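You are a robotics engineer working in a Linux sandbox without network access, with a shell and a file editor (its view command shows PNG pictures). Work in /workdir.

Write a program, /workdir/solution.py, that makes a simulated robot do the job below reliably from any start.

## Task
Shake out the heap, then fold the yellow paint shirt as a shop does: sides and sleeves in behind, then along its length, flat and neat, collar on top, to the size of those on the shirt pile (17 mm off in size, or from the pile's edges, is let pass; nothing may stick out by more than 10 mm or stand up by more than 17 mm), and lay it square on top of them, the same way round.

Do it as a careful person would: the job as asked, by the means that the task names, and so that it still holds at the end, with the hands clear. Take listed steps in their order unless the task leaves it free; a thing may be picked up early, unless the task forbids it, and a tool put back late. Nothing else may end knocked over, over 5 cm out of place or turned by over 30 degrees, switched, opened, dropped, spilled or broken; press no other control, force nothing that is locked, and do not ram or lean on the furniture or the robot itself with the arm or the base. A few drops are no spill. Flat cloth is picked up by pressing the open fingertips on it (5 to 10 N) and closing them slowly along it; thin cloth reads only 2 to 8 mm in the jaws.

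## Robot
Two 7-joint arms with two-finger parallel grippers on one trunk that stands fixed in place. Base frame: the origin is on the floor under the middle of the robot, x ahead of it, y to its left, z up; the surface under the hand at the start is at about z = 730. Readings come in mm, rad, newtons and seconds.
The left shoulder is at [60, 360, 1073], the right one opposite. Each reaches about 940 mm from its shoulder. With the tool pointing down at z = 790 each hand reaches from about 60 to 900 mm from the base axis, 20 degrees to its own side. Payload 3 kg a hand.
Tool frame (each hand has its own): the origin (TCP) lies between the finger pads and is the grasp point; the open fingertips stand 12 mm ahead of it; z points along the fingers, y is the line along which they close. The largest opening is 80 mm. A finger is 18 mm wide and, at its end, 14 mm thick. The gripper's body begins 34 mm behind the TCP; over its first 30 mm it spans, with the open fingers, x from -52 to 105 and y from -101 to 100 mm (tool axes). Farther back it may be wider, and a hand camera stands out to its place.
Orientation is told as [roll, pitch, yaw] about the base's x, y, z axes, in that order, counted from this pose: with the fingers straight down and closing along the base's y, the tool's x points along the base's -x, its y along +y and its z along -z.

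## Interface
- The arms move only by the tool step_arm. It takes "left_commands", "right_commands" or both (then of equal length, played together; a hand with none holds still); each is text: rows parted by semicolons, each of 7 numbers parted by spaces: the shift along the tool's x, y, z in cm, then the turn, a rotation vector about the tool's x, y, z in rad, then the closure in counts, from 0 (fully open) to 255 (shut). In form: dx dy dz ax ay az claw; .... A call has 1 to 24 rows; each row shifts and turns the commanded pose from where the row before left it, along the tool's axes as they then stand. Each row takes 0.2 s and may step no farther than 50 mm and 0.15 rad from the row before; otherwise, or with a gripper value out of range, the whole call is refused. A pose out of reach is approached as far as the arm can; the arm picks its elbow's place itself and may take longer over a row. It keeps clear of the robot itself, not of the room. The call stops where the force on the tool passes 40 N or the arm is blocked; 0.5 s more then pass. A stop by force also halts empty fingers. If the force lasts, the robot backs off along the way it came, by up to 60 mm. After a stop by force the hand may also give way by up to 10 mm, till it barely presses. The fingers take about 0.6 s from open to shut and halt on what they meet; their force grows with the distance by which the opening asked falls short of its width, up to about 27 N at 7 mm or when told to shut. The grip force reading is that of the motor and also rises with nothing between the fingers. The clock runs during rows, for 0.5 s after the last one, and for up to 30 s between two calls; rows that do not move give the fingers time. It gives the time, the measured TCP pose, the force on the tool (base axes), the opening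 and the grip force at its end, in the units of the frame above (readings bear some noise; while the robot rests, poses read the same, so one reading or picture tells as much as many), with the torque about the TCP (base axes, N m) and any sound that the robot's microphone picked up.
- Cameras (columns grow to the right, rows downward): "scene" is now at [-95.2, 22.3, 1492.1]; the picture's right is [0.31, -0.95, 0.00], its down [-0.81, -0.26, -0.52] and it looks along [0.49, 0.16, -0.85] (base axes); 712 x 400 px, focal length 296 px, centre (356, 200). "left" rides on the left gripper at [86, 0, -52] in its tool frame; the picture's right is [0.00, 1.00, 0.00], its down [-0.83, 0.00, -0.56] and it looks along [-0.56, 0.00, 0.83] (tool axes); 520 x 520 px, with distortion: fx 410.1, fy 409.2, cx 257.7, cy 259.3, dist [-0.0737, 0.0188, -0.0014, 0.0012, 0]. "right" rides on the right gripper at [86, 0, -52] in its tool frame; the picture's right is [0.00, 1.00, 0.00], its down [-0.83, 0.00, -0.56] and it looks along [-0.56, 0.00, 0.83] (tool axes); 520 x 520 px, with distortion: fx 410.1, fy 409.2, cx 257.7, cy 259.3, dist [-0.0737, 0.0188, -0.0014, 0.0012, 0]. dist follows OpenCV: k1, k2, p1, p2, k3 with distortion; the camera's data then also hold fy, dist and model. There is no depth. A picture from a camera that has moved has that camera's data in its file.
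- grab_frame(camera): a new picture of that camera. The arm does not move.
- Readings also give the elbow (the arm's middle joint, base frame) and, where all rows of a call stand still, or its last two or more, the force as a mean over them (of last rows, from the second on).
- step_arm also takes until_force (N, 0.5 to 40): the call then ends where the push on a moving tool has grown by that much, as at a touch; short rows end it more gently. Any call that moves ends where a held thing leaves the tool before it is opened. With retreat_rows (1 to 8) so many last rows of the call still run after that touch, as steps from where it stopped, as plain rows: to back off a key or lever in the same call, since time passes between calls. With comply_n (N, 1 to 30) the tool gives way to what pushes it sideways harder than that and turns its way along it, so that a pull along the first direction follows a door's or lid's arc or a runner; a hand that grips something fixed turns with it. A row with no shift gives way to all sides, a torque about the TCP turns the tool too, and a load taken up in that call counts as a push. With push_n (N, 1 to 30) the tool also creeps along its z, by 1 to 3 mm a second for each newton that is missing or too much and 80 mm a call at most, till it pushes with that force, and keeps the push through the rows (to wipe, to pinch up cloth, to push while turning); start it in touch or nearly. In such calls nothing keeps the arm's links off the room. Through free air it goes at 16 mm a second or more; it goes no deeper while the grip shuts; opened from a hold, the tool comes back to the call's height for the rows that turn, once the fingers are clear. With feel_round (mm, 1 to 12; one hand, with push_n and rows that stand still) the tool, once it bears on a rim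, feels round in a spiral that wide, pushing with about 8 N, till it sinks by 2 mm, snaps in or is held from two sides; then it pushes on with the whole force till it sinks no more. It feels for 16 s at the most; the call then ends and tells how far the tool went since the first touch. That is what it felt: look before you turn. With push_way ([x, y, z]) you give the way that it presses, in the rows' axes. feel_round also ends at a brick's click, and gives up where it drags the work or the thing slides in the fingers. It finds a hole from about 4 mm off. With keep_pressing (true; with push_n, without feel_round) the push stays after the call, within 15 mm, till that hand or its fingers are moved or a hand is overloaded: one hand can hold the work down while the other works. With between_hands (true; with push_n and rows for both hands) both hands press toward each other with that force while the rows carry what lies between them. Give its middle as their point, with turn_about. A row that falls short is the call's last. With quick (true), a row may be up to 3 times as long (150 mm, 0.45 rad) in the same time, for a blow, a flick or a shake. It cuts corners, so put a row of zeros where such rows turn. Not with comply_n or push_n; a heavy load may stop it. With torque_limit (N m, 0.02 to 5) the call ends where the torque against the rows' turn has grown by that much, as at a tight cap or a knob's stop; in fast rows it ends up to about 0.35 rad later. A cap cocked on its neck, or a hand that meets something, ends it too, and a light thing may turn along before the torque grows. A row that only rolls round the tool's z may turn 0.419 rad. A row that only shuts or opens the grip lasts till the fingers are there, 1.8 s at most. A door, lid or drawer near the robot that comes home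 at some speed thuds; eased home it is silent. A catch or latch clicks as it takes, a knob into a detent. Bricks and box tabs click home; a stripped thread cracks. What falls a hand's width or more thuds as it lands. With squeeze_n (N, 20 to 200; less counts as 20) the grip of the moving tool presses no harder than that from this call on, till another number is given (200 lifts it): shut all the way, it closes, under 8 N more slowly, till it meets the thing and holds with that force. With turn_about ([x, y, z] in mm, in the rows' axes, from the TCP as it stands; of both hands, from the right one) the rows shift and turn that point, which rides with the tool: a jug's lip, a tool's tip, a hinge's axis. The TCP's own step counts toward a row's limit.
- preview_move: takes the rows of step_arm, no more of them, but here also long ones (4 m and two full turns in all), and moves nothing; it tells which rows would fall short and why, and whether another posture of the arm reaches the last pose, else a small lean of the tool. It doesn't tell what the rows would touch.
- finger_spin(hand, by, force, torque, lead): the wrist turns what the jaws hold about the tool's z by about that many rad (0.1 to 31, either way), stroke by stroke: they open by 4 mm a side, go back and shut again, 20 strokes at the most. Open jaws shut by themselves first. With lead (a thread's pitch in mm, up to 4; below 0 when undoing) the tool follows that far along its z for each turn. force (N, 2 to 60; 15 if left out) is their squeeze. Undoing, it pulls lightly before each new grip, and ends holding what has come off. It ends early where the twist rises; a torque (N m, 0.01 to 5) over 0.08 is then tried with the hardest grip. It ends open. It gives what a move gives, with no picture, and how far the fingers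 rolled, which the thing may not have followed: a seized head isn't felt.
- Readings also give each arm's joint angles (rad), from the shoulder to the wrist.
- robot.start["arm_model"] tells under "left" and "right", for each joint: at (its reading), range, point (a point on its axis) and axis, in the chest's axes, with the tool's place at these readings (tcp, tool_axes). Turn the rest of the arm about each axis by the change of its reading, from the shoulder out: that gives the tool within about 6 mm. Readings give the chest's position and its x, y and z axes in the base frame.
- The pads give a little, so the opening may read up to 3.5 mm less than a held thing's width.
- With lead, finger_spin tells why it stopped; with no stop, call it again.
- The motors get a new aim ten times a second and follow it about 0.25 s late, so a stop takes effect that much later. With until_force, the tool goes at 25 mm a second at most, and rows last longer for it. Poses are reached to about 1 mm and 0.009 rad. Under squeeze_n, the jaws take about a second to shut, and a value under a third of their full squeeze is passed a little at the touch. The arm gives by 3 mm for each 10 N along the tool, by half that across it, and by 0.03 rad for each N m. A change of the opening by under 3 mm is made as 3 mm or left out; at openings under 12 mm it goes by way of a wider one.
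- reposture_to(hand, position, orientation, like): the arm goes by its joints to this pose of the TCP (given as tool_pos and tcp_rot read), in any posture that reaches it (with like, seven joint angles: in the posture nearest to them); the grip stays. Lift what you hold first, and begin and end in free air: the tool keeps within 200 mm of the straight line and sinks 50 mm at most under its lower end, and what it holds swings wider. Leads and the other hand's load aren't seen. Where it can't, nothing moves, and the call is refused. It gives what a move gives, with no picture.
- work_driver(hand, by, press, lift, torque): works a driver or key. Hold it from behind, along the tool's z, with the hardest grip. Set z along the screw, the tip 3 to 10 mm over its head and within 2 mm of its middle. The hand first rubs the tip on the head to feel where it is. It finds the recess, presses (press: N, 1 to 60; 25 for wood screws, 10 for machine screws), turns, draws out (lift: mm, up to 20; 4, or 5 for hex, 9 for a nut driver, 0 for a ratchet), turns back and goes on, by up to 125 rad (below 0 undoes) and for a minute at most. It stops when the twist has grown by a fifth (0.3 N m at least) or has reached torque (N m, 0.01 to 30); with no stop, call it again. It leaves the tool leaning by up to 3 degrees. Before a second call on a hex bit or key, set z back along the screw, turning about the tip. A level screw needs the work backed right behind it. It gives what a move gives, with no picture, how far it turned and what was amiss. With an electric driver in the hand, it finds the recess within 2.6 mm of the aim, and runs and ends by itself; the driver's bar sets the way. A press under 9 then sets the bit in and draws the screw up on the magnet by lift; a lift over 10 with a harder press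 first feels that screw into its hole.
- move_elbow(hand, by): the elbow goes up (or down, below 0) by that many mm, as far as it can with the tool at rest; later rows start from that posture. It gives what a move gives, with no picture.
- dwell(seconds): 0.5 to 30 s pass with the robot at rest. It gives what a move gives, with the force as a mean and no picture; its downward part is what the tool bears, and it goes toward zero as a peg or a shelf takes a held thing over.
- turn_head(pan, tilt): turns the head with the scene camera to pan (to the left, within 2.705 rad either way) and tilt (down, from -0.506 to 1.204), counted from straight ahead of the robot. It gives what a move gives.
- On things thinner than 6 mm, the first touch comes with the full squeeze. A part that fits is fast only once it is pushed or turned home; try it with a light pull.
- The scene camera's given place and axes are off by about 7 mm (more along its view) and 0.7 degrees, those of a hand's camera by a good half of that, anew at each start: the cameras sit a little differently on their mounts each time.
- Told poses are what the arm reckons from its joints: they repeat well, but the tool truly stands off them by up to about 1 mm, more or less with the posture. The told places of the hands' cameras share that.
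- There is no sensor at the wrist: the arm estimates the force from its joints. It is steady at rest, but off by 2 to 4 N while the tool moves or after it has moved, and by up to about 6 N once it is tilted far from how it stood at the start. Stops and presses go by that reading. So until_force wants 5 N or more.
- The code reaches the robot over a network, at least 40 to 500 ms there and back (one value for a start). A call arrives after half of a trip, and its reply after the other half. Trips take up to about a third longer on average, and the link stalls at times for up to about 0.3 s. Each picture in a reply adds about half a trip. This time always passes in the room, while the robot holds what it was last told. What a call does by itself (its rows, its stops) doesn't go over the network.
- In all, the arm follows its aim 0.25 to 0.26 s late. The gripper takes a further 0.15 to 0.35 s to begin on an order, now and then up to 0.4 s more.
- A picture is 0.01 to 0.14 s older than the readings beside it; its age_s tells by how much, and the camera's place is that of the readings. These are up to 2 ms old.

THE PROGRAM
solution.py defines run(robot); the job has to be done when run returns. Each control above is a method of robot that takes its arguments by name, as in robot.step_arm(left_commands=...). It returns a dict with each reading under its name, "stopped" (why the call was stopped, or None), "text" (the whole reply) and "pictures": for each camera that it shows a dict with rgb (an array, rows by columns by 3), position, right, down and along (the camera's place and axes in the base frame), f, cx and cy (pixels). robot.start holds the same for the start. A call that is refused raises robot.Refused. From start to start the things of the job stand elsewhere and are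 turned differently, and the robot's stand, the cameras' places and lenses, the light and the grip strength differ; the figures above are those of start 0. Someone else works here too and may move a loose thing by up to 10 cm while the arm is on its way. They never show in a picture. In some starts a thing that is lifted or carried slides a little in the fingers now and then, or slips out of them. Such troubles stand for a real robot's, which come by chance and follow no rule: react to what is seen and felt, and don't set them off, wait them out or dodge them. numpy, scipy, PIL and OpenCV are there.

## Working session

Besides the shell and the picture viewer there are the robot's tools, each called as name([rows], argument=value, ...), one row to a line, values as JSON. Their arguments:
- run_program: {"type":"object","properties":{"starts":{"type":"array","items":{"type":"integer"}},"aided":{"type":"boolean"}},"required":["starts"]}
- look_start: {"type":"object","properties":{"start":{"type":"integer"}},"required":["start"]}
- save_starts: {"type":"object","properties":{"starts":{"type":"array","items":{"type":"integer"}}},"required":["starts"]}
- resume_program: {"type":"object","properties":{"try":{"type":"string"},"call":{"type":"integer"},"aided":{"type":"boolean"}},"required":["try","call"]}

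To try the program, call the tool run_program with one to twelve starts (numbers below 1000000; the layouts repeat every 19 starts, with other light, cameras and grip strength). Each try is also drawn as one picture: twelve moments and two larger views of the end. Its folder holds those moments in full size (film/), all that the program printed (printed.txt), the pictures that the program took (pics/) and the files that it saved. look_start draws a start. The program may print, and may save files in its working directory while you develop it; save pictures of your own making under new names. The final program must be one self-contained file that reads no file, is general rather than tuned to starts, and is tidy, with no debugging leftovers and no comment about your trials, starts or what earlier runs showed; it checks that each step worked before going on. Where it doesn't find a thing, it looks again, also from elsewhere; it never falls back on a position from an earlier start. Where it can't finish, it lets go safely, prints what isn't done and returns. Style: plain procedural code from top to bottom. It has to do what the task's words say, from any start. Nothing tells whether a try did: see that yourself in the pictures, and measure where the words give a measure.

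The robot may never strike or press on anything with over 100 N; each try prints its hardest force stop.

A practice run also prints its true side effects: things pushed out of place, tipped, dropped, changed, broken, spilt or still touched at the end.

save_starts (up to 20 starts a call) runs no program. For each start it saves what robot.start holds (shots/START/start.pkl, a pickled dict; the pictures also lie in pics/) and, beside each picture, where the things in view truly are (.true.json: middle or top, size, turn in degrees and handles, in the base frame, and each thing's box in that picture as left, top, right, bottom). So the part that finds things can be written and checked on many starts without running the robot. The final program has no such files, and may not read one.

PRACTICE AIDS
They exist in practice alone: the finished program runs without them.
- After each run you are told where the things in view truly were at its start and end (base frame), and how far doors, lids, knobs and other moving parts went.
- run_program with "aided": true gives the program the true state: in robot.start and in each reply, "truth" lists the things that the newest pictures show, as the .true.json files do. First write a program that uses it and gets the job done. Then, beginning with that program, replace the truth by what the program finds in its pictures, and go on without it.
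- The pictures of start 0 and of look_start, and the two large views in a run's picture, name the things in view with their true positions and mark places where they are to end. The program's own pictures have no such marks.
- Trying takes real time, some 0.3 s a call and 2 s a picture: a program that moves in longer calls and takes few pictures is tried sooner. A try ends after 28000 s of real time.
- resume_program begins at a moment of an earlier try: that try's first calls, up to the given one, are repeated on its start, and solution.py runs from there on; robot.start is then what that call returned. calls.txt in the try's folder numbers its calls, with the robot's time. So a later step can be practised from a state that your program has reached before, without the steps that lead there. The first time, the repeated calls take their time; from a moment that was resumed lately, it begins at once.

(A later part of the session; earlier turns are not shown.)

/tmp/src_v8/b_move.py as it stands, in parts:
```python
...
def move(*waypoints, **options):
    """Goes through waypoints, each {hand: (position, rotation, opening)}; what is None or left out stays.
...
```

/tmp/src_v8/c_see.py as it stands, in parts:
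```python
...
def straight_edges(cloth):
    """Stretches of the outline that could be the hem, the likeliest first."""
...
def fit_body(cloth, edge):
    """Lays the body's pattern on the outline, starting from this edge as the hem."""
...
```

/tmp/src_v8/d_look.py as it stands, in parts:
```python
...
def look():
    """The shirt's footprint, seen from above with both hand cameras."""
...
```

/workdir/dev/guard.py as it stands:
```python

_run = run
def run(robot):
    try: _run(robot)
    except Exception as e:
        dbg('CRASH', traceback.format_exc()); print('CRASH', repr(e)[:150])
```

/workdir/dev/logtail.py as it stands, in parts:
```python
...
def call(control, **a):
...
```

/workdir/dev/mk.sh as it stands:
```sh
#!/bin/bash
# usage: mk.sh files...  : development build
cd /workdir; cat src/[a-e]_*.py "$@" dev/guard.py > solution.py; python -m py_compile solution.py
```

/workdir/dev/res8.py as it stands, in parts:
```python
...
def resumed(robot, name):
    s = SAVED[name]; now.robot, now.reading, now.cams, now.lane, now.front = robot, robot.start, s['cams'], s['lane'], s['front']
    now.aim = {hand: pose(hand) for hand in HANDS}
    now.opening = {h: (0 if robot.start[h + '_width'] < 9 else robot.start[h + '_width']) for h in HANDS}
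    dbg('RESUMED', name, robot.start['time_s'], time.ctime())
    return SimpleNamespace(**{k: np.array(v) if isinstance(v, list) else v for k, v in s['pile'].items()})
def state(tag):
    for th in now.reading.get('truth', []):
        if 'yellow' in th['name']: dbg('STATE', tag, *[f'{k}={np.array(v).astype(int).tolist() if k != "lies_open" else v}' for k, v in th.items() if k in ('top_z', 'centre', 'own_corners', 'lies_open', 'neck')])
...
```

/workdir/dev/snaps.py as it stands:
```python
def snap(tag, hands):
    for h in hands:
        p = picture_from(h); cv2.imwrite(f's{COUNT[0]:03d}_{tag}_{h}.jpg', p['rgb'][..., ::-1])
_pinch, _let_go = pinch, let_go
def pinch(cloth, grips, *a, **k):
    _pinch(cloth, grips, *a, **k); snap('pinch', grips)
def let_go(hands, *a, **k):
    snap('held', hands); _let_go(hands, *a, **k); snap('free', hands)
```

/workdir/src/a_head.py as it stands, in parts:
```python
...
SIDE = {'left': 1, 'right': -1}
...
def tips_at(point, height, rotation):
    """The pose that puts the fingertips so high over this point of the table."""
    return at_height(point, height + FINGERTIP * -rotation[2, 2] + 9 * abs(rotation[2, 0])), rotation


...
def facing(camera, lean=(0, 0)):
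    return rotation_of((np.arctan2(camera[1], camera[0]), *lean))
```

View /tmp/lm.jpg

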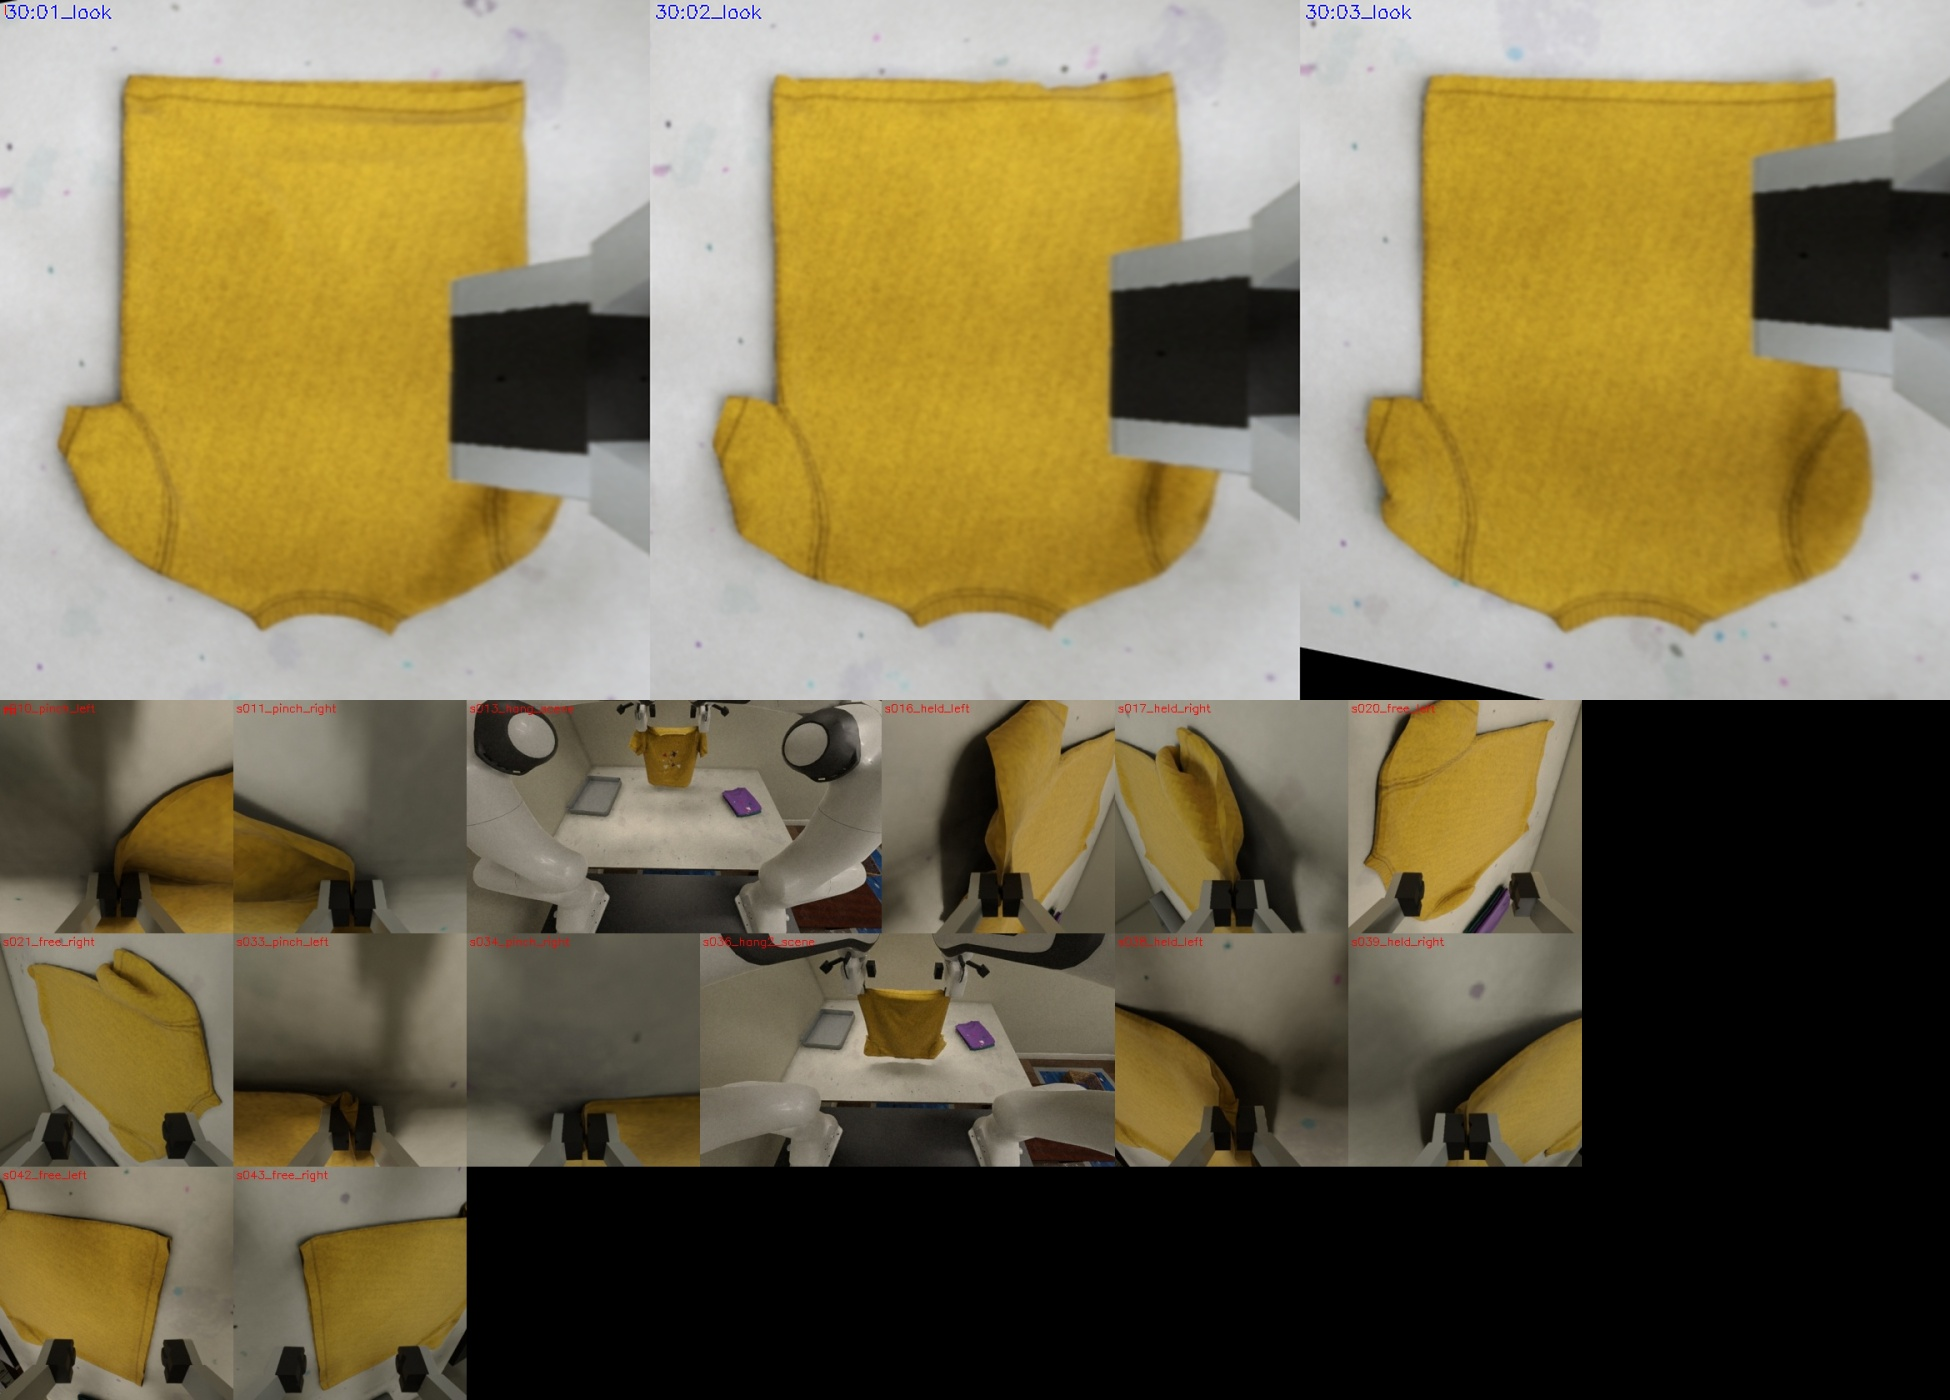

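```bash
cd /workdir && cat > dev/x4.py <<'E'
def flat():
    cloth = look(); return cloth, fit_body(cloth, straight_edges(cloth)[0])
def slide(middle, heading, half, shift, swing, height=1.0):
    def both(part, h, step):
        a = heading + part * swing; across = np.array([-np.sin(a), np.cos(a)])
        return {'step': step, **{hand: (*tips_at(middle + part * np.array(shift) + side * half * across, h, facing(side * across, -0.1 * side * across)), 30) for hand, side in SIDE.items()}}
    move(both(0, 90, 45), both(0, 20, 45), both(0, height, 12), *[both(p, height, 18) for p in np.linspace(0, 1, 7)[1:]], both(1, 90, 45))
def run(robot):
    if robot.start['time_s'] < 40: return
    pile = resumed(robot, '008_start30'); call('turn_head', pan=0.0, tilt=0.9)
    slide(np.array([470., 10]), 0, 95, (0, -100), 0); flat(); state('right')
    slide(np.array([470., -90]), 0, 95, (0, 110), 0); flat(); state('left')
    slide(np.array([480., 20]), -np.pi / 4, 115, (50, -20), np.pi / 2); look(); state('quarter')
    slide(np.array([530., 0]), -np.pi / 4, 115, (0, 0), np.pi / 2); look(); state('half')
E
dev/mk.sh dev/res8.py dev/logtail.py dev/snaps.py dev/x4.py; wc -l runs/013_start30/calls.txt
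```

```text
115 runs/013_start30/calls.txt
```

resume_program(try="013_start30", call=115, aided=true)

```text
start 30: the program ran to its end; ended at 199 s after 24 calls; force stops 0; side effects: none; picture: runs/014_start30/film.png
truly, at the start (base frame, mm): yellow paint shirt middle [391.0, 127.0, 762.0], its own corners (two of the hem, then the upper outer ends) [[312.0, 123.0, 731.0], [384.0, 132.0, 731.0], [440.0, 29.0, 731.0], [336.0, 204.0, 731.0]], the middle of its top edge [475.0, 105.0, 735.0], 20% lying open
truly, at the end (base frame, mm): yellow paint shirt middle [536.0, -10.0, 735.0], its own corners (two of the hem, then the upper outer ends) [[268.0, -66.0, 740.0], [394.0, 198.0, 741.0], [727.0, 128.0, 738.0], [550.0, -212.0, 731.0]], the middle of its top edge [714.0, -37.0, 750.0], 84% lying open
```

```bash
cd /workdir; grep -E "STATE|!|CRASH|box_round|fit_body" runs/014_start30/log.txt | cut -c1-300; python dev/looks.py /tmp/l.png 014 0.85 0 30
```

```text
RES fit_body {'hem': [693.0, -72.5], 'axis': [-1.0, -0.03], 'miss': 5.4, 'worst': 12.4}
STATE right centre=[477, -75, 735] top_z=760 own_corners=[[697, 82, 740], [702, -205, 741], [408, -238, 735], [390, 145, 731]] lies_open=0.91 neck=[280, -80, 732]
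RES fit_body {'hem': [698.8, 6.5], 'axis': [-0.998, 0.064], 'miss': 2.6, 'worst': 5.4}
STATE left centre=[479, 18, 734] top_z=750 own_corners=[[710, 168, 740], [690, -146, 741], [383, -214, 739], [404, 221, 731]] lies_open=0.96 neck=[281, 20, 732]
STATE quarter centre=[532, -1, 735] top_z=756 own_corners=[[410, 236, 740], [716, 159, 741], [755, -113, 738], [315, -33, 731]] lies_open=0.9 neck=[511, -186, 732]
STATE half centre=[536, -10, 735] top_z=763 own_corners=[[268, -66, 740], [394, 198, 741], [727, 128, 738], [550, -212, 731]] lies_open=0.84 neck=[714, -37, 750]
```

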